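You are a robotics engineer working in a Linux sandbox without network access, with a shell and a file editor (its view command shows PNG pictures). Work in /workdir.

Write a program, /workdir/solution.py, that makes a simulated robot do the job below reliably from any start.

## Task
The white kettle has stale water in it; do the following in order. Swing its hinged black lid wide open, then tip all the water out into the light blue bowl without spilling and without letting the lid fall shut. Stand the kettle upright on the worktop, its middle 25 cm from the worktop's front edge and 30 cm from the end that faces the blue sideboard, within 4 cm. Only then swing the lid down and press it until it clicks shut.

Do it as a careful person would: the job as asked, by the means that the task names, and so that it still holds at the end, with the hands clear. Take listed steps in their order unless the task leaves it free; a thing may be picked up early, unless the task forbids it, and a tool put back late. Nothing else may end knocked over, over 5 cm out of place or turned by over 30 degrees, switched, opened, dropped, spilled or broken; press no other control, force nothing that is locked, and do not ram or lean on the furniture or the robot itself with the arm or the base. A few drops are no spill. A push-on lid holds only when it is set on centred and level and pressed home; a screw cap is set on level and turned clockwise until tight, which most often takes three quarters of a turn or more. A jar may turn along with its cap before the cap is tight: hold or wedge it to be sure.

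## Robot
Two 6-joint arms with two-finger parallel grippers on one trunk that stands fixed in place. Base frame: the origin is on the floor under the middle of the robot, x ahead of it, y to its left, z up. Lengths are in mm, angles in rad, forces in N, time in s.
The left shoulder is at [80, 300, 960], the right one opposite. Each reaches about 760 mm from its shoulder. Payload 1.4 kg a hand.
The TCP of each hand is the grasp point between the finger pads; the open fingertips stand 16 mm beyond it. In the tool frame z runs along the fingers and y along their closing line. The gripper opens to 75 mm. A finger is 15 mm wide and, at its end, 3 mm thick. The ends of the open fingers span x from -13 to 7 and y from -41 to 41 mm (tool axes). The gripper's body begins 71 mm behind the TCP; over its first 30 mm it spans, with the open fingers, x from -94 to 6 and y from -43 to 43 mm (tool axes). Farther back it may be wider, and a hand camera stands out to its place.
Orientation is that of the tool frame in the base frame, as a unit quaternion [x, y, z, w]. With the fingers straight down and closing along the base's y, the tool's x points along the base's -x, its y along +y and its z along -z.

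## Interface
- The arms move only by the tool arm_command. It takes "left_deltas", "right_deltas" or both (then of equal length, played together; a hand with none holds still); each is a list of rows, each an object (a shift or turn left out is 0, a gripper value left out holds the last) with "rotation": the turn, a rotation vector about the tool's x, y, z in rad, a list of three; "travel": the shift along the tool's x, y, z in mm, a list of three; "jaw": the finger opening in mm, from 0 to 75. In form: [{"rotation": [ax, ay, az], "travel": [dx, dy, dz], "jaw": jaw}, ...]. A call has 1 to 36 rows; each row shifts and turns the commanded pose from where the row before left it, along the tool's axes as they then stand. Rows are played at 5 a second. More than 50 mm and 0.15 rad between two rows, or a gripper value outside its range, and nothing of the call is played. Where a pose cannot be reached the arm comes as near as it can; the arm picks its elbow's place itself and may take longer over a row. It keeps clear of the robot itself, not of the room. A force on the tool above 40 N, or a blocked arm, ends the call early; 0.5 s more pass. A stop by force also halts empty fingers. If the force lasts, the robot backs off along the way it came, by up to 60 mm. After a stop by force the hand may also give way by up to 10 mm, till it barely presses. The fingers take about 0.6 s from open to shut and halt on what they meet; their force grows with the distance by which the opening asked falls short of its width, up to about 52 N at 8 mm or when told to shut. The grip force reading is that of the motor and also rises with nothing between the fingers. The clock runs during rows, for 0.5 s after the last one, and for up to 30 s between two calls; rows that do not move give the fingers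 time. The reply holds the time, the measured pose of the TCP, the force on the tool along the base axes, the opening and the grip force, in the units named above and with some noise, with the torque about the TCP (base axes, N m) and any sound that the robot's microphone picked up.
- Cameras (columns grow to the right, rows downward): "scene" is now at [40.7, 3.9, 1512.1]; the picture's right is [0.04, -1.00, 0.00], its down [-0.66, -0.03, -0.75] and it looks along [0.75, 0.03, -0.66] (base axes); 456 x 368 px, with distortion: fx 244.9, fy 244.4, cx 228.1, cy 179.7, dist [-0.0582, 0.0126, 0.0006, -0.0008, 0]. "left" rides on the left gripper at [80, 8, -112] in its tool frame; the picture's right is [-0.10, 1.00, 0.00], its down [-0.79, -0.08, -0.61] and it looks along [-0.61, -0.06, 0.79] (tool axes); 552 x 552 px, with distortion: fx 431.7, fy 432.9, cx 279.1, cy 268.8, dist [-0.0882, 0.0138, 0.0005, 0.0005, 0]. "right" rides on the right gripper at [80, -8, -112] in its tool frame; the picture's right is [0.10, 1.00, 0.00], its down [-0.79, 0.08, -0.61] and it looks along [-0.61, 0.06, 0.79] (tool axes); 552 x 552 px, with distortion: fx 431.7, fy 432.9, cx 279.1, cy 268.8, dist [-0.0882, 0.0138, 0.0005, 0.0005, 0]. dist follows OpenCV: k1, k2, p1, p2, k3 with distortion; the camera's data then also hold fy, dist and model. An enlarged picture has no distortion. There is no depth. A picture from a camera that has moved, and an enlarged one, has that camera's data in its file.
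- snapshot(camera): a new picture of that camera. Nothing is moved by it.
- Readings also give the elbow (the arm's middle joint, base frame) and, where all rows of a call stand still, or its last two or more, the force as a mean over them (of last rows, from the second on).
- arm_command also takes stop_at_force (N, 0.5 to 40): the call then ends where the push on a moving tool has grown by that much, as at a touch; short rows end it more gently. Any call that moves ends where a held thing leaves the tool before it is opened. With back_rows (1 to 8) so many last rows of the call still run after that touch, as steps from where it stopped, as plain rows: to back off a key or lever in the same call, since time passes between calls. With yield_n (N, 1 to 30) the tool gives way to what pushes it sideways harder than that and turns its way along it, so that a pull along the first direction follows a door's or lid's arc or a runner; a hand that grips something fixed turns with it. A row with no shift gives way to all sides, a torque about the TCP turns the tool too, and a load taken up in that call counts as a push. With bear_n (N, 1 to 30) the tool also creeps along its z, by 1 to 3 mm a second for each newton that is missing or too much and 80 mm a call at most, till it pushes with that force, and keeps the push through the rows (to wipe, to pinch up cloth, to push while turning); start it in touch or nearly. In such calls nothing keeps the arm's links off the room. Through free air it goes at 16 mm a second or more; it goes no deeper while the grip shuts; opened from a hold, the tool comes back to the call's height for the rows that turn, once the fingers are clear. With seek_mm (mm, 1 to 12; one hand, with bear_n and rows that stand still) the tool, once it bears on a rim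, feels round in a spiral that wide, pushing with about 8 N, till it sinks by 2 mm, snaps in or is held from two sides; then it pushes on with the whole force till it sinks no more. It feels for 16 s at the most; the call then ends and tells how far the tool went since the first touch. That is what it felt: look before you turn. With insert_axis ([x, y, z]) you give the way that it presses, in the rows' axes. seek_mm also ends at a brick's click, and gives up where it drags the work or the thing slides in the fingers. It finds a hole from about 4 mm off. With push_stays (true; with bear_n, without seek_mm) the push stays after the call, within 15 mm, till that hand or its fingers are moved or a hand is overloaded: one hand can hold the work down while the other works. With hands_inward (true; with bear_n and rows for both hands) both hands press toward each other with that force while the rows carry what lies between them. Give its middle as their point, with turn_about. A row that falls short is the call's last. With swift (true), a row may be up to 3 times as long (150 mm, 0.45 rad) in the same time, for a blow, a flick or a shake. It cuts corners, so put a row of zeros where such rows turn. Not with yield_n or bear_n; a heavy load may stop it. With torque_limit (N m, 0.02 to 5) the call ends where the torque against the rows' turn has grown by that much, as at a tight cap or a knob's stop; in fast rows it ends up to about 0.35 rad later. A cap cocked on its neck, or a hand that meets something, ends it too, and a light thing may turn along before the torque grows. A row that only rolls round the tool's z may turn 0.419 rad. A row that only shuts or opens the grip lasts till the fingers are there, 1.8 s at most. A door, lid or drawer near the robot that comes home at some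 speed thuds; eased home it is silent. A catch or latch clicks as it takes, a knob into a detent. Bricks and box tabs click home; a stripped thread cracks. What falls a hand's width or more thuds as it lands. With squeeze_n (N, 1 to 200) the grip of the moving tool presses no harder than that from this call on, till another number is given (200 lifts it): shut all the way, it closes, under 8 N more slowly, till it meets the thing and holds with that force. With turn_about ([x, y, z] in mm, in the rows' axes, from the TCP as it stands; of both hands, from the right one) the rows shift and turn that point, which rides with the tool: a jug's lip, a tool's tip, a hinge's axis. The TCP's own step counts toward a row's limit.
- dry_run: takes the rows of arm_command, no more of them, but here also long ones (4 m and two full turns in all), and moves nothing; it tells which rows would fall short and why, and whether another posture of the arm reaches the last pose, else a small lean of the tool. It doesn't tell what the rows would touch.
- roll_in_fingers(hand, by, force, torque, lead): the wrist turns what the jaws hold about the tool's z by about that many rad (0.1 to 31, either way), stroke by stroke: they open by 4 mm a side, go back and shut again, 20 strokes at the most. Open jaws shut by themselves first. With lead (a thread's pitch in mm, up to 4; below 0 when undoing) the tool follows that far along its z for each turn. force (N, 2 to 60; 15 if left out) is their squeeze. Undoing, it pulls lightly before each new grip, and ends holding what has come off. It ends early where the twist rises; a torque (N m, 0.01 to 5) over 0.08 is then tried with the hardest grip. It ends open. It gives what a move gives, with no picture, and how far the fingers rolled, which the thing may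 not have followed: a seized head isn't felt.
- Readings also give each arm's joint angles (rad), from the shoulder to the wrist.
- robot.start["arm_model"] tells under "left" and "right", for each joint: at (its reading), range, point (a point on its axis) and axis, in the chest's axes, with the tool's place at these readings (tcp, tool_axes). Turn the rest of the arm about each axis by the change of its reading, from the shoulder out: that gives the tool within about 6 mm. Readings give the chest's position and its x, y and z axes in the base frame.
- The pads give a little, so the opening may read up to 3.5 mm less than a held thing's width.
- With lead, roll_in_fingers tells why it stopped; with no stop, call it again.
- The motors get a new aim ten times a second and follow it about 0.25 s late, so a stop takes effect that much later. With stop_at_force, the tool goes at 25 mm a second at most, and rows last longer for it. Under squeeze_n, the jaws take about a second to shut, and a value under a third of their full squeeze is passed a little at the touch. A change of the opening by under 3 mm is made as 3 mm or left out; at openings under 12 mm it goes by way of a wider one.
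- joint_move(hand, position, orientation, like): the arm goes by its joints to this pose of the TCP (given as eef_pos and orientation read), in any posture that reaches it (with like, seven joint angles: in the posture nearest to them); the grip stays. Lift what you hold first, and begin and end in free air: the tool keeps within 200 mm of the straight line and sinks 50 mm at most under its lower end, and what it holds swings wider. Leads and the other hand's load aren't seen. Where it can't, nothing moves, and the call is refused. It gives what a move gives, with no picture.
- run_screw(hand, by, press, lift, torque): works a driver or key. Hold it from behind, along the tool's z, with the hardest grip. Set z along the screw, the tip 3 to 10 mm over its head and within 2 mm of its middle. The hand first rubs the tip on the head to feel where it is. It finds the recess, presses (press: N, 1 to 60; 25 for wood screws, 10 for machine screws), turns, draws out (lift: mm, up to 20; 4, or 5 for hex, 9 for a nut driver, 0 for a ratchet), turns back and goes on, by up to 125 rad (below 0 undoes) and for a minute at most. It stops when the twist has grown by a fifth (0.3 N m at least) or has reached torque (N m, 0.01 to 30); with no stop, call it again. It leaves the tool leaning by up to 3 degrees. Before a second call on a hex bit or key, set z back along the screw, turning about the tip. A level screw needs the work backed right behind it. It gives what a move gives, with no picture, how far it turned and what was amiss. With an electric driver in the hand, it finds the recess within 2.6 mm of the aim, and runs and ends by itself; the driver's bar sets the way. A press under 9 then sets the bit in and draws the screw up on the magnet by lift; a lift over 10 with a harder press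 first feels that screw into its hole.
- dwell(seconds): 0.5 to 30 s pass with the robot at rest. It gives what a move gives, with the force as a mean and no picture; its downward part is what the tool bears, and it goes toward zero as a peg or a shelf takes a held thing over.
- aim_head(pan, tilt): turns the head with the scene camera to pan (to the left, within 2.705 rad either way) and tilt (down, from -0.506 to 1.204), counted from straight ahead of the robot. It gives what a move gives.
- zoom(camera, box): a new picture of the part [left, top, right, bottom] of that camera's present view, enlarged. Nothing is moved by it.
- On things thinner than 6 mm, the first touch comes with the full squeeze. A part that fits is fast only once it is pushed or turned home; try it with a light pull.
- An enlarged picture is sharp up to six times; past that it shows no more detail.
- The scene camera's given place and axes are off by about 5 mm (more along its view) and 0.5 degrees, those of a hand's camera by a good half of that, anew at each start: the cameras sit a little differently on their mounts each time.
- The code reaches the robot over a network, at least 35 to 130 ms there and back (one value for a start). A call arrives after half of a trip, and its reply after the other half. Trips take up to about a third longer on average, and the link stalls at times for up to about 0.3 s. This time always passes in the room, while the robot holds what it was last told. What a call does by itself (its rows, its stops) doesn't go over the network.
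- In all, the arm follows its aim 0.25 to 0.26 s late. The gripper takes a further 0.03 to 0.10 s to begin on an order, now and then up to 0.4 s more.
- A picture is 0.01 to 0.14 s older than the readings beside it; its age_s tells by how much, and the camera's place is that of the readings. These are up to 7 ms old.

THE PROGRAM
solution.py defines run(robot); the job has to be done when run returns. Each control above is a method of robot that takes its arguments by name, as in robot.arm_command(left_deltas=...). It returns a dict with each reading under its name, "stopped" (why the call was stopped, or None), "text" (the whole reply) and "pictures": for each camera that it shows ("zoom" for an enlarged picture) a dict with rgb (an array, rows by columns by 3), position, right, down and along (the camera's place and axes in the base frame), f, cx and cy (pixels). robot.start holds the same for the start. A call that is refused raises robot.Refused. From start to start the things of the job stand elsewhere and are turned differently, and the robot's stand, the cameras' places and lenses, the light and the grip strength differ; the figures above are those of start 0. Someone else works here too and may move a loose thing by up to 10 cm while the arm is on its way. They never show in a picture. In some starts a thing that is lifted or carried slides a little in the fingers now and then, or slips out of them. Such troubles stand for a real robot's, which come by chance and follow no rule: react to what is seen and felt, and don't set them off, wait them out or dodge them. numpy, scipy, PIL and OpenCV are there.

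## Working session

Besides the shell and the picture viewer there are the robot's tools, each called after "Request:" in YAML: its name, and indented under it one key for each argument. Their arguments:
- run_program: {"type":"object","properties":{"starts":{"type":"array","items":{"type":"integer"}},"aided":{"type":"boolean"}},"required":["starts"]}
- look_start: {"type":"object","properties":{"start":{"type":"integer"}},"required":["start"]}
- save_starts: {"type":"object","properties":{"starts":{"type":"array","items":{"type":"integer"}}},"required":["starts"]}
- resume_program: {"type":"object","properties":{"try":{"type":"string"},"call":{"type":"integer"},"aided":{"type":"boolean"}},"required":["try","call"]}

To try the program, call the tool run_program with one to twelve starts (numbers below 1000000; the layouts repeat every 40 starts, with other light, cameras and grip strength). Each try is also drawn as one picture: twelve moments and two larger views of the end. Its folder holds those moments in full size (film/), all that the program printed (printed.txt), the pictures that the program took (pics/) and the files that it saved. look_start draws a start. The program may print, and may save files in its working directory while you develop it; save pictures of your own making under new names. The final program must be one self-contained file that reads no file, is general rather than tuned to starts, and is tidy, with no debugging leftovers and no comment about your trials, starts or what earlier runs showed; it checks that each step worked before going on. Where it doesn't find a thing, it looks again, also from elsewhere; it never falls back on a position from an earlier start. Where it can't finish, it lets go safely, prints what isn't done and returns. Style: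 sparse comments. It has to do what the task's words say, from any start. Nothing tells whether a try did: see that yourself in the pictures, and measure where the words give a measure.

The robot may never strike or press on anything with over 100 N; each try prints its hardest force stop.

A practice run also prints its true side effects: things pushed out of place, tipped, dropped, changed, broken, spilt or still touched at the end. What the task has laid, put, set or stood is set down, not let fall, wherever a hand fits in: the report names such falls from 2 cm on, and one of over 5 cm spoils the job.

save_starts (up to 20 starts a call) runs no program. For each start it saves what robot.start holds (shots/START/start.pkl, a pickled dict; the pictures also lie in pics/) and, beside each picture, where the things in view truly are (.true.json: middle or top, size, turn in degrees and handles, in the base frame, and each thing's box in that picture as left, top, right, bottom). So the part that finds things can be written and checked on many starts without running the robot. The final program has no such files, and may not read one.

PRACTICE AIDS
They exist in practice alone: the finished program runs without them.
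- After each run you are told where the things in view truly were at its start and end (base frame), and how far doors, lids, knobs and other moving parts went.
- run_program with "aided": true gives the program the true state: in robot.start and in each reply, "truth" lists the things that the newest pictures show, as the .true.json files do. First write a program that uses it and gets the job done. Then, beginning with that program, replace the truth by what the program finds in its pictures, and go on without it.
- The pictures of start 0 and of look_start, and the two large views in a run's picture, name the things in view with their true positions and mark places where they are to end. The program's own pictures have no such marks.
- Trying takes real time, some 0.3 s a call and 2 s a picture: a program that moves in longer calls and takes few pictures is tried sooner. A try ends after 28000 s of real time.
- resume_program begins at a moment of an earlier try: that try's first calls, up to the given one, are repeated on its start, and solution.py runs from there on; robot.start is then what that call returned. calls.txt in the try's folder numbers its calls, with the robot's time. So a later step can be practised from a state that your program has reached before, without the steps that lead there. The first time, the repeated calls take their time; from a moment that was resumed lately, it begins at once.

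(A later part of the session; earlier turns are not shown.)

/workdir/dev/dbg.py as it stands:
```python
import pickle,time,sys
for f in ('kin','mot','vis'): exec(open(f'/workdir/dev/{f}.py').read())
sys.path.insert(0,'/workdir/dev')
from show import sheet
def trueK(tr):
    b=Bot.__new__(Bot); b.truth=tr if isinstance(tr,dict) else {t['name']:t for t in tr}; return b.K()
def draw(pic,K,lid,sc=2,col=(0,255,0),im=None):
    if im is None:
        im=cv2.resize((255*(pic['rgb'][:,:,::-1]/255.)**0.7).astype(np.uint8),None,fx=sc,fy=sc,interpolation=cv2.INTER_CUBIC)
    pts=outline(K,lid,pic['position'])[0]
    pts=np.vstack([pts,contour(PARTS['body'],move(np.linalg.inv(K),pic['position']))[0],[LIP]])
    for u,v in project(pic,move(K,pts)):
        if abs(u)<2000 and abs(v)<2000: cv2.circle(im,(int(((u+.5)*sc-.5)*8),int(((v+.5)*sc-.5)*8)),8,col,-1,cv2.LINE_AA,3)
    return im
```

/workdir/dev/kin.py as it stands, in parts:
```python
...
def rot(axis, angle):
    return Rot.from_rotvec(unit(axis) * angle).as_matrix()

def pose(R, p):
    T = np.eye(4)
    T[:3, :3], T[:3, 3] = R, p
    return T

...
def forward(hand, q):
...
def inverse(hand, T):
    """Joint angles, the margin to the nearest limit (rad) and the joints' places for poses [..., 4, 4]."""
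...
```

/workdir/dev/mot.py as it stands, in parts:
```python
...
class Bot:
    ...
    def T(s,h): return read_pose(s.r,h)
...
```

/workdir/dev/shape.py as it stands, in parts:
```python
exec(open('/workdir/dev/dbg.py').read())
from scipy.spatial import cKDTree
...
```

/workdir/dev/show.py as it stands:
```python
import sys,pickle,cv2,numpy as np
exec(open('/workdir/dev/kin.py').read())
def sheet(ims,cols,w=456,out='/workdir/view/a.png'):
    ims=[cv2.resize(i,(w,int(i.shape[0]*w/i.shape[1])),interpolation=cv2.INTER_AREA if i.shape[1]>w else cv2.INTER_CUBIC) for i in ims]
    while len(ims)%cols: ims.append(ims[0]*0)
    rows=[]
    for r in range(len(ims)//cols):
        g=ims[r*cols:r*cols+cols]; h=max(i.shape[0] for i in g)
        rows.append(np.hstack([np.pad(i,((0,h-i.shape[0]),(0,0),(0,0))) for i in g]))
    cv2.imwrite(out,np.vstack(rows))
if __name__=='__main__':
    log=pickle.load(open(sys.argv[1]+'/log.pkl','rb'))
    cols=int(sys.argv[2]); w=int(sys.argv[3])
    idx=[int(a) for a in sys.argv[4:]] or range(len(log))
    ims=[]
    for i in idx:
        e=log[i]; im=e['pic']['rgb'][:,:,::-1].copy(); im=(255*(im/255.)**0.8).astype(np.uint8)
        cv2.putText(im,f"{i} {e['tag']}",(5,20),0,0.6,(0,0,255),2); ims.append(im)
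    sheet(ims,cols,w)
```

Request:
resume_program:
  try: "runs/008_start21"
  call: 40
  aided: true

```text
start 21: the program ran to its end; ended at 125 s after 26 calls; force stops 0; side effects: kettle is still touched; picture: runs/011_start21/film.png
truly, at the start (base frame, mm): kettle lid middle [564.0, 103.0, 1109.0], turned to -0.0 degrees (shut 0.0, open 82.0); kettle middle [554.0, 76.0, 1008.0], turned -110.0 degrees; bowl middle [534.0, -206.0, 951.0], turned 83.0 degrees; kettle switch middle [455.0, 87.0, 932.0], turned to -0.0 degrees (shut 0.0, open 14.0)
truly, at the end (base frame, mm): kettle lid middle [480.0, 93.0, 1247.0], turned to -0.0 degrees (shut 0.0, open 82.0); kettle middle [467.0, 48.0, 1153.0], turned -100.0 degrees; bowl middle [534.0, -206.0, 951.0], turned 83.0 degrees; kettle switch middle [362.0, 30.0, 1086.0], turned to -0.0 degrees (shut 0.0, open 14.0)
truly, parts that move: kettle lid turns from 0 (shut) to 82 (open) degrees: -0 at the start, -0 to 82 on the way, -0 at the end; kettle switch turns from 0 (shut) to 14 (open) degrees: -0 at the start, -0 to -0 on the way, -0 at the end; spray bottle trigger turns from 0 (shut) to 20 (open) degrees: -0 at the start, -0 to -0 on the way, -0 at the end
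.5] M-C [ -20.  -21. -182.] dq [-0.019  0.102  0.117  0.465 -0.054 -0.081] Fz -5.0 stopped in row 4 (right hand): the arm was blocked; the comm
  jm 54.5 [   4.    4. -105.] None
down40 20 1 dt 5.4 moved [-21.5 -19.6 -97.6] M-C [ -18.  -15. -163.] dq [-0.002  0.11   0.077  0.434 -0.026 -0.104] Fz -4.8 stopped in row 21 (right hand): the arm was blocked; the com
  jm 60.9 [  1.   1. -90.] None
up55 20 1 dt 4.8 moved [ 3.6  1.6 41.5] M-C [   4.    3. -104.] dq [-0.003  0.054  0.072  0.251 -0.024 -0.071] Fz -17.0 
side40 20 1 dt 5.3 moved [-15.2 -51.7 -89.3] M-C [ -11.   -9. -193.] dq [ 0.003  0.139  0.103  0.504 -0.016 -0.142] Fz -9.2 stopped in row 21 (right hand): the arm was blocked; the com
  jm 72.0 [   4.    6. -105.] None
roll 20 1 dt 4.8 moved [-3.5 -5.8 -1.3] M-C [   1.    1. -106.] dq [-0.004  0.063  0.068  0.256 -0.025 -0.048] Fz -11.2 
roll 20 1 dt 5.3 moved [-17.6 -15.1 -81.7] M-C [ -17.  -14. -188.] dq [ 0.002  0.131  0.106  0.476 -0.029 -0.137] Fz -9.2 stopped in row 21 (right hand): the arm was blocked; the com
  jm 83.0 [   5.    6. -112.] None
side40 20 1 dt 4.8 moved [-8.4 32.2  3.1] M-C [  -3.   -1. -109.] dq [ 0.002  0.051  0.083  0.26  -0.023 -0.068] Fz -14.5 
down15 3 2 dt 2.1 moved [-13.2 -13.5 -82.4] M-C [ -16.  -15. -177.] dq [ 0.002  0.116  0.103  0.455 -0.033 -0.117] Fz -6.3 stopped in row 5 (right hand): the arm was blocked; the comm
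  jm 90.8 [   1.    3. -111.] None
down40 20 2 dt 5.5 moved [-19.5 -18.9 -93.9] M-C [ -18.  -16. -165.] dq [ 0.     0.11   0.082  0.434 -0.024 -0.111] Fz -4.0 stopped in row 22 (right hand): the arm was blocked; the com
  jm 97.3 [ -0.   1. -90.] None
up55 20 2 dt 5.0 moved [ 5.5  1.9 41.8] M-C [   5.    3. -104.] dq [-0.002  0.054  0.078  0.242 -0.015 -0.071] Fz -17.0 
side40 20 2 dt 5.5 moved [-15.2 -52.  -82.1] M-C [ -10.   -9. -186.] dq [ 0.005  0.128  0.103  0.483 -0.009 -0.147] Fz -8.5 stopped in row 22 (right hand): the arm was blocked; the com
  jm 108.8 [   3.    6. -104.] None
roll 20 2 dt 5.0 moved [-2.2 -5.  -0.5] M-C [   1.    1. -105.] dq [-0.004  0.061  0.07   0.247 -0.026 -0.051] Fz -13.9 
roll 20 2 dt 5.5 moved [-19.6 -15.  -83.8] M-C [ -18.  -14. -189.] dq [ 0.007  0.128  0.112  0.476 -0.029 -0.151] Fz -10.5 stopped in row 22 (right hand): the arm was blocked; the com
  jm 120.2 [   6.    6. -111.] None
side40 20 2 dt 5.0 moved [-7.7 32.3  5. ] M-C [  -2.   -1. -106.] dq [-0.     0.053  0.074  0.26  -0.024 -0.066] Fz -15.5 
  TRUTH lid -0.0 kettle [467.0, 48.0, 1153.0] -100.0 11 {}
```

```bash
cd /workdir; cut -c1-190 runs/011_start21/printed.txt | head -12
```

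```text
(array([ 0.698, -0.03 ,  1.351,  0.227,  2.157,  0.09 ]), np.float64(0.77530647974908))
lift 15 0 dt 3.6 moved [-55.7 -61.5 148.6] M-C [   4.   -2. -121.] dq [-0.021  0.065  0.103  0.236 -0.047 -0.034] Fz -16.6 
down15 3 1 dt 1.9 moved [-24.2 -19.5 -75.5] M-C [ -20.  -21. -182.] dq [-0.019  0.102  0.117  0.465 -0.054 -0.081] Fz -5.0 stopped in row 4 (right hand): the arm was blocked; the comm
  jm 54.5 [   4.    4. -105.] None
down40 20 1 dt 5.4 moved [-21.5 -19.6 -97.6] M-C [ -18.  -15. -163.] dq [-0.002  0.11   0.077  0.434 -0.026 -0.104] Fz -4.8 stopped in row 21 (right hand): the arm was blocked; the com
  jm 60.9 [  1.   1. -90.] None
up55 20 1 dt 4.8 moved [ 3.6  1.6 41.5] M-C [   4.    3. -104.] dq [-0.003  0.054  0.072  0.251 -0.024 -0.071] Fz -17.0 
side40 20 1 dt 5.3 moved [-15.2 -51.7 -89.3] M-C [ -11.   -9. -193.] dq [ 0.003  0.139  0.103  0.504 -0.016 -0.142] Fz -9.2 stopped in row 21 (right hand): the arm was blocked; the com
  jm 72.0 [   4.    6. -105.] None
roll 20 1 dt 4.8 moved [-3.5 -5.8 -1.3] M-C [   1.    1. -106.] dq [-0.004  0.063  0.068  0.256 -0.025 -0.048] Fz -11.2 
roll 20 1 dt 5.3 moved [-17.6 -15.1 -81.7] M-C [ -17.  -14. -188.] dq [ 0.002  0.131  0.106  0.476 -0.029 -0.137] Fz -9.2 stopped in row 21 (right hand): the arm was blocked; the com
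  jm 83.0 [   5.    6. -112.] None
```

```bash
cd /workdir; cat > dev/exp7.py <<'EOF'
def run(robot):
    b=Bot(robot); h='right'
    b.r=robot.dwell(seconds=0.5)
    C=b.T(h); C0=C.copy()
    def step(tag,*legs,**kw):
        nonlocal C
        rows=[];P=C
        for d,roll,n in legs:
            A=P
            for i in range(1,n+1):
                Q=pose(A[:3,:3]@rot([0,0,1],roll*i/n),A[:3,3]+np.array(d)*i/n)
                D=np.linalg.inv(P)@Q;P=Q
                rows.append({"travel":D[:3,3].tolist(),"rotation":Rot.from_matrix(D[:3,:3]).as_rotvec().tolist()})
        C=P; M0=b.T(h)
        b.r=robot.arm_command(right_deltas=rows,**kw); M=b.T(h)
        print(tag,'mv',(M[:3,3]-M0[:3,3]).round(0),'e',(M[:3,3]-C[:3,3]).round(0),'F',b.r[h+'_force'],'BLOCKED' if b.r['stopped'] else '')
        if b.r['stopped']: jm(HI)
    def jm(T):
        nonlocal C
        C=T; b.r=robot.joint_move(hand=h,position=T[:3,3].tolist(),orientation=Rot.from_matrix(T[:3,:3]).as_quat().tolist())
        print('  jm',(b.T(h)[:3,3]-C[:3,3]).round(0),b.r[h+'_force'],b.r['stopped'])
    HI=pose(rot([-0.5,0.87,0],-0.3)@C0[:3,:3],C0[:3,3]+[-60,-60,270])
    jm(HI)
    Z=lambda z,n=3:([0,0,z],0,n)
    step('d60u25',Z(-60,6),Z(25))
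    step('d25u25',Z(-25),Z(25))
    step('d15u15',Z(-15),Z(15))
    step('side,u',([0,-40,-20],0,8),Z(20))
    step('roll,u',([0,0,-20],0.2,8),Z(20))
    step('roll,u',([0,0,-20],-0.2,8),Z(20))
    step('d30u10',Z(-30),Z(10))
    step('u40d5',Z(40),Z(-5))
    step('u40d20',Z(40),Z(-20))
    step('far',([0,-150,0],0,10))
    step('far',([0,150,0],0,10))
    lo=HI.copy(); lo[2,3]-=50
    jm(HI); jm(lo)
    step('still',Z(0))
    step('u2',Z(2))
    step('u10',Z(10))
EOF
cat dev/kin.py dev/mot.py dev/vis.py dev/exp7.py > solution.py
```

```text
(no output)
```

Request:
resume_program:
  try: "runs/008_start21"
  call: 40
  aided: true

```text
start 21: the program ran to its end; ended at 85 s after 21 calls; force stops 0; side effects: bowl was pushed out of place; kettle is still touched; picture: runs/012_start21/film.png
truly, at the start (base frame, mm): kettle lid middle [564.0, 103.0, 1109.0], turned to -0.0 degrees (shut 0.0, open 82.0); kettle middle [554.0, 76.0, 1008.0], turned -110.0 degrees; bowl middle [534.0, -206.0, 951.0], turned 83.0 degrees; kettle switch middle [455.0, 87.0, 932.0], turned to -0.0 degrees (shut 0.0, open 14.0)
truly, at the end (base frame, mm): kettle lid middle [509.0, 48.0, 1249.0], turned to -0.0 degrees (shut 0.0, open 82.0); kettle middle [474.0, 5.0, 1160.0], turned -107.0 degrees; bowl middle [550.0, -253.0, 951.0], turned -9.0 degrees; kettle switch middle [359.0, 3.0, 1112.0], turned to -0.0 degrees (shut 0.0, open 14.0)
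truly, parts that move: kettle lid turns from 0 (shut) to 82 (open) degrees: -0 at the start, -0 to 82 on the way, -0 at the end; kettle switch turns from 0 (shut) to 14 (open) degrees: -0 at the start, -0 to -0 on the way, -0 at the end; spray bottle trigger turns from 0 (shut) to 20 (open) degrees: -0 at the start, -0 to -0 on the way, -0 at the end
  jm [ -3.  -3. -94.] [-2.6, -2.6, -10.6] None
d60u25 mv [ -0.  -2. -41.] e [  -3.   -4. -100.] F [0.4, -1.0, -10.5] 
d25u25 mv [-1.  0. -4.] e [  -4.   -4. -103.] F [-6.5, -5.6, -18.2] 
d15u15 mv [ 0. -0. -1.] e [  -4.   -4. -105.] F [-3.1, -2.9, -14.5] 
side,u mv [  0. -42.  -1.] e [  -4.   -6. -106.] F [-3.0, -2.4, -14.4] 
roll,u mv [-3. -2. -7.] e [  -7.   -8. -113.] F [-3.5, -1.6, -17.6] 
roll,u mv [2. 2. 5.] e [  -5.   -6. -108.] F [-3.4, -3.7, -14.6] 
d30u10 mv [ -1.  -2. -30.] e [  -6.   -7. -118.] F [-1.2, -1.1, -13.2] 
u40d5 mv [ 4.  3. 52.] e [  -2.   -4. -100.] F [-0.5, -1.1, -8.9] 
u40d20 mv [-18. -13. -68.] e [ -20.  -17. -188.] F [-2.4, -5.2, -5.5] BLOCKED
  jm [  1.   3. -94.] [-5.0, -3.7, -15.6] None
far mv [ -28. -174.  -88.] e [ -27.  -21. -182.] F [-1.6, -0.5, -9.1] BLOCKED
  jm [  -3.    9. -101.] [-4.2, -2.5, -13.3] None
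far mv [  6. 150.  -1.] e [   3.    8. -102.] F [-5.4, -11.6, -18.5] 
  jm [   2.   -6. -103.] [8.0, 4.9, -1.3] None
  jm [  -3.   -5. -117.] [4.7, 5.2, -5.6] None
still mv [-11.  -9. -33.] e [ -14.  -14. -150.] F [0.8, 1.3, -2.2] BLOCKED
  jm [  1.   1. -95.] [3.2, 1.6, -6.2] None
u2 mv [-2. -2. -7.] e [  -1.   -1. -104.] F [-3.2, -3.7, -13.5] 
u10 mv [2. 1. 8.] e [   0.   -0. -106.] F [-4.7, -4.8, -16.6]
```

```bash
cd /workdir
cat >> dev/kin.py <<'EOF'

def jacobian(hand, q):
    """Columns: the TCP's velocity (m) and turn for each joint."""
    T = forward(hand, q)
    cols = []
    for e in np.eye(6) * 1e-5:
        U = forward(hand, q + e)
        cols.append(np.r_[(U[:3, 3] - T[:3, 3]) / 1000, Rot.from_matrix(U[:3, :3] @ T[:3, :3].T).as_rotvec()] / 1e-5)
    return np.array(cols).T
EOF
cat > /tmp/t.py <<'EOF'
exec(open('/workdir/dev/dbg.py').read())
import re
log=pickle.load(open('runs/009_start21/log.pkl','rb'))
q=np.delete(log[0]['r']['right_joint angles'],2); dq=np.array([-0.012,0.039,0.098,0.194,-0.047,-0.033]); C=forward('right',q-dq); print(C)
X=[];Y=[]
for l in open('runs/009_start21/printed.txt'):
    if not l.startswith(('up','still')): continue
    g=[np.array([float(v) for v in s.replace(',',' ').split()]) for s in re.findall(r'\[([^\]]*)\]',l)]
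    Ci=C.copy(); Ci[2,3]+=g[0][2]-1209
    qq=inverse('right',Ci)[0]+g[2]; J=jacobian('right',qq)
    tau=J.T@np.r_[g[3],g[4]]; X.append(g[2]);Y.append(tau); print(g[2],tau.round(2))
X=np.array(X);Y=np.array(Y)
print((X*Y).sum(0)/(X*X).sum(0))
EOF
python3 /tmp/t.py
```

```text
[[  -0.249   -0.104    0.963  521.834]
 [  -0.042    0.994    0.096  -18.203]
 [  -0.968   -0.016   -0.252 1208.834]
 [   0.       0.       0.       1.   ]]
[-0.001  0.022  0.027  0.    -0.014 -0.005] [-0.1   2.48  2.75  1.23  0.2  -0.36]
[-0.003  0.033  0.039  0.042 -0.021  0.016] [-0.38  3.35  3.47  1.49  0.16 -0.08]
[-0.005  0.038  0.055  0.071 -0.024  0.016] [-1.16  4.04  4.3   1.98  0.35 -0.16]
[-0.005  0.035  0.063  0.126 -0.031  0.002] [-0.9   5.71  6.95  3.68  0.34 -0.38]
[-0.006  0.044  0.074  0.159 -0.035 -0.012] [-0.58  6.34  7.34  3.97  0.11 -0.43]
[-0.008  0.048  0.09   0.195 -0.042 -0.028] [-1.43  7.07  8.25  4.78  0.35 -0.65]
[-0.012  0.039  0.1    0.194 -0.047 -0.033] [-0.81  7.9   8.54  4.98  0.08 -0.61]
[-0.012  0.039  0.1    0.194 -0.047 -0.033] [-0.48  6.68  7.08  4.13  0.03 -0.62]
[-0.012  0.039  0.1    0.194 -0.047 -0.033] [-0.84  6.51  6.72  3.84  0.11 -0.58]
[-0.012  0.039  0.098  0.194 -0.047 -0.033] [-0.86  6.55  6.84  3.96  0.14 -0.63]
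[-0.012  0.035  0.111  0.186 -0.047 -0.035] [-0.84  8.61  9.    5.67  0.02 -0.62]
[-0.013  0.007  0.16   0.166 -0.049 -0.035] [-0.46  6.46  5.76  4.4  -0.   -0.62]
[-0.013  0.007  0.147  0.168 -0.049 -0.035] [ 0.7   4.28  2.96  1.54 -0.3  -0.45]
[ 56.906 163.081  60.922  23.103  -2.212  16.896]
```

```bash
cd /workdir; ls; ls dev runs
```

```text
dev
pics
runs
shots
solution.py
start0
view
dev:
dbg.py
exp1.py
exp2.py
exp3.py
exp4.py
exp5.py
exp6.py
exp7.py
kin.py
mot.py
rect.py
shape.py
show.py
vis.py

runs:
003_start1
004_start1
005_start11
005_start14
005_start18
005_start5
006_start21
007_start21
008_start21
009_start21
010_start21
011_start21
012_start21
```

```bash
cd /workdir; cat dev/kin.py dev/mot.py
```

```text
import numpy as np
from scipy.spatial.transform import Rotation as Rot

def unit(v):
    v = np.asarray(v, float)
    return v / np.linalg.norm(v)

def rot(axis, angle):
    return Rot.from_rotvec(unit(axis) * angle).as_matrix()

def pose(R, p):
    T = np.eye(4)
    T[:3, :3], T[:3, 3] = R, p
    return T

def read_pose(r, hand):
    return pose(Rot.from_quat(r[hand + "_orientation"]).as_matrix(), r[hand + "_eef_pos"])

def tool_frame(z, x):
    z = unit(z)
    x = unit(np.asarray(x, float) - z * np.dot(x, z))
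    return np.column_stack([x, np.cross(z, x), z])

def project(pic, pts):
    d = np.atleast_2d(np.asarray(pts, float)) - pic["position"]
    z = d @ pic["along"]
    x, y = d @ pic["right"] / z, d @ pic["down"] / z
    if pic.get("dist") is not None:
        k1, k2, p1, p2, k3 = pic["dist"]
        r2 = x * x + y * y
        g = 1 + r2 * (k1 + r2 * (k2 + r2 * k3))
        x, y = (x * g + 2 * p1 * x * y + p2 * (r2 + 2 * x * x),
                y * g + p1 * (r2 + 2 * y * y) + 2 * p2 * x * y)
    return np.column_stack([pic["f"] * x + pic["cx"], pic.get("fy", pic["f"]) * y + pic["cy"]])

SIDE = {"left": -1.0, "right": 1.0}
UPPER, FORE, FORE_BEND, WRIST = 264.0, 252.2, 0.2402, 74.0
TCP_OFF = np.array([44.0, 0.0, 166.3])
LIMITS = np.array([[-2.583, 3.019], [-1.536, 2.059], [0.035, 3.054], [-1.536, 1.536], [0.035, 3.107], [-2.059, 2.059]])

def forward(hand, q):
    s = SIDE[hand]
    R1 = rot([0, 0, 1], s * q[0])
    link = lambda l, a: R1 @ np.array([l * np.sin(a), 0, l * np.cos(a)])
    p2 = np.array([60, -300 * s, 960.0]) + R1[:, 0] * 20
    p3 = p2 + link(UPPER, q[1])
    p4 = p3 + link(FORE, q[1] + q[2] - FORE_BEND)
    p5 = p4 + link(WRIST, q[1] + q[2] + q[3])
    R = R1 @ rot([0, 1, 0], q[1] + q[2] + q[3]) @ rot([1, 0, 0], s * (q[4] - np.pi / 2)) @ rot([0, 0, 1], s * q[5])
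    return pose(R, p5 + R @ TCP_OFF)

def inverse(hand, T):
    """Joint angles, the margin to the nearest limit (rad) and the joints' places for poses [..., 4, 4]."""
    s = SIDE[hand]
    R = T[..., :3, :3]
    p5 = T[..., :3, 3] - R @ TCP_OFF
    foot = np.array([60, -300 * s, 960.0])
    d = p5 - foot
    az = np.arctan2(d[..., 1], d[..., 0])
    c, n = np.cos(az)[..., None], np.sin(az)[..., None]
    out, side = c * R[..., 0, :] + n * R[..., 1, :], c * R[..., 1, :] - n * R[..., 0, :]
    yaw = np.arcsin(np.clip(-side[..., 2], -1, 1))
    pitch = np.arctan2(out[..., 2], R[..., 2, 2])
    pitch = np.where(pitch < -0.8, pitch + 2 * np.pi, pitch)
    roll = np.arctan2(side[..., 0], side[..., 1])
    r = np.hypot(d[..., 0], d[..., 1]) - 20 - WRIST * np.sin(pitch)
    h = d[..., 2] - WRIST * np.cos(pitch)
    span = np.hypot(r, h)
    bend = np.arccos(np.clip((span ** 2 - UPPER ** 2 - FORE ** 2) / (2 * UPPER * FORE), -1, 1))
    q2 = np.arctan2(r, h) - np.arctan2(FORE * np.sin(bend), UPPER + FORE * np.cos(bend))
    q3 = bend + FORE_BEND
    q = np.stack([s * az, q2, q3, pitch - q2 - q3, s * yaw + np.pi / 2, s * roll], -1)
    margin = np.minimum(q - LIMITS[:, 0], LIMITS[:, 1] - q).min(-1)
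    margin = np.minimum(margin, (UPPER + FORE - span) / 100)
    flat = np.concatenate([c, n, 0 * c], -1)
    up = np.array([0, 0, 1.0])
    p2 = foot + 20 * flat
    p3 = p2 + UPPER * (np.sin(q2)[..., None] * flat + np.cos(q2)[..., None] * up)
    p4 = p2 + r[..., None] * flat + h[..., None] * up
    return q, margin, np.stack([p2, p3, p4, p5], -2)

def jacobian(hand, q):
    """Columns: the TCP's velocity (m) and turn for each joint."""
    T = forward(hand, q)
    cols = []
    for e in np.eye(6) * 1e-5:
        U = forward(hand, q + e)
        cols.append(np.r_[(U[:3, 3] - T[:3, 3]) / 1000, Rot.from_matrix(U[:3, :3] @ T[:3, :3].T).as_rotvec()] / 1e-5)
    return np.array(cols).T
import pickle
np.set_printoptions(precision=3, suppress=True, linewidth=200)
def aim(az, down, roll=0.0):
    """tool frame: fingers along azimuth az, pitched down, camera below"""
    return rot([0,0,1], np.radians(az)) @ rot([0,1,0], np.radians(90+down)) @ rot([0,0,1], np.radians(roll))

def line(A, B, step=20, turn=0.1):
    rv = Rot.from_matrix(A[:3,:3].T@B[:3,:3]).as_rotvec()
    n = int(max(1, np.ceil(np.linalg.norm(B[:3,3]-A[:3,3])/step), np.ceil(np.linalg.norm(rv)/turn)))
    return [pose(A[:3,:3]@Rot.from_rotvec(rv*i/n).as_matrix(), A[:3,3]+(B[:3,3]-A[:3,3])*i/n) for i in range(1,n+1)]

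def jline(hand, A, B, step=0.06):
    qa, qb = inverse(hand, A)[0], inverse(hand, B)[0]
    n = int(max(1, np.ceil(np.abs(qb-qa).max()/step)))
    return [forward(hand, qa+(qb-qa)*i/n) for i in range(1,n+1)]

class Bot:
    def __init__(s, robot):
        s.robot=robot; s.r=robot.start; s.log=[]; s.truth={t['name']:t for t in robot.start.get('truth',[])}
    def T(s,h): return read_pose(s.r,h)
    def note(s,r):
        for t in r.get('truth',[]): s.truth[t['name']]=t
    def play(s,h,path,jaw=None,tag='',**kw):
        P=s.T(h); rows=[]
        for Q in path:
            D=np.linalg.inv(P)@Q; P=Q
            row={"travel":D[:3,3].tolist(),"rotation":Rot.from_matrix(D[:3,:3]).as_rotvec().tolist()}
            if jaw is not None: row['jaw']=jaw
            rows.append(row)
        for i in range(0,len(rows),36):
            s.r=s.robot.arm_command(**{h+'_deltas':rows[i:i+36]},**kw); s.note(s.r)
        M=s.T(h)
        extra=[l for l in s.r['text'].split('\n') if not l.startswith(('left_','right_','chest','head','clock','left joints','right joints'))]
        print(f"{tag} t={s.r['clock']} {h} p={M[:3,3]} err={(M[:3,3]-P[:3,3]).round(1)} rerr={np.degrees(Rot.from_matrix(M[:3,:3]@P[:3,:3].T).as_rotvec()).round(1)} F={s.r[h+'_force']} M={s.r[h+'_moment']} w={s.r[h+'_gripper_width']} g={s.r[h+'_grip_force']}", s.r['stopped'] or '', *extra)
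        return s.r
    def snap(s,cam,tag=''):
        r=s.robot.snapshot(camera=cam); s.note(r); s.log.append(dict(tag=tag,cam=cam,pic=r['pictures'][cam],r={k:v for k,v in s.r.items() if k!='pictures'},truth=dict(s.truth))); return r['pictures'][cam]
    def zoom(s,c,w,tag=''):
        sc=s.robot.start['pictures']['scene'] if not hasattr(s,'sc') else s.sc
        cx,cy=project(sc,c)[0]; h=sc['f']*w/np.linalg.norm(np.array(c)-sc['position'])
        r=s.robot.zoom(camera="scene", box=[max(0,cx-h*1.24),max(0,cy-h),min(455,cx+h*1.24),min(367,cy+h)]); s.note(r)
        s.log.append(dict(tag=tag,cam='zoom',pic=r['pictures']['zoom'],r={k:v for k,v in s.r.items() if k!='pictures'},truth=dict(s.truth))); return r['pictures']['zoom']
    def save(s): pickle.dump(s.log,open('log.pkl','wb'))
    def K(s):
        tr=s.truth; l=np.array(tr['kettle lid']['pivot']); k=np.array(tr['kettle']['centre'])
        R=rot([0,0,1],np.radians(tr['kettle']['yaw'])); c=(k-28*R[:,0]+l-58*R[:,0])/2; c[2]=910
        return pose(R,c)
    def ready(s,h):
        sg=-SIDE[h]
        A=s.T(h); B=pose(aim(0,60),[300,300*sg,1050]); C=pose(aim(0,20),[370,300*sg,1150])
        s.play(h,line(A,B,30)+line(B,C,30),tag='ready')
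def at(K,p): return K[:3,:3]@np.asarray(p,float)+K[:3,3]
def back(T,d): return pose(T[:3,:3],T[:3,3]-d*T[:3,2])
def settle(b,h,P,tag='fix',n=2,tol=1.5):
    for i in range(n):
        if np.linalg.norm(b.T(h)[:3,3]-P[:3,3])<tol: break
        b.play(h,line(b.T(h),P),tag=tag)
def align(b,h,K,G,lid=0.0,stand=(110,50),jaw=75):
    for i,d in enumerate(stand):
        P=back(K@G,d)
        b.play(h,jline(h,b.T(h),P) if i==0 else line(b.T(h),P,12),jaw=jaw if i else 75,tag='go')
        pic=b.snap(h,f'{h}{d}')
        K,_,info=fit_kettle(pic,K,lid,[8,8,8,.05,.05,.05,1e-4] if i==0 else [4,4,4,.02,.02,.02,1e-4],b.T(h)[:3,3],shift=45 if i==0 else 12)
        print('  fit',info['x'][:3],np.degrees(info['x'][3:6]),info['parts'],round(info['rms'],2))
    return K
def tell(b):
    t=b.truth; print('  TRUTH lid',t['kettle lid']['now'],'kettle',t['kettle']['centre'],t['kettle']['yaw'],t['kettle']['tilt'], {k:v for k,v in t['kettle'].items() if k not in('name','centre','size','yaw','tilt','foot_top_z','handles')})
```

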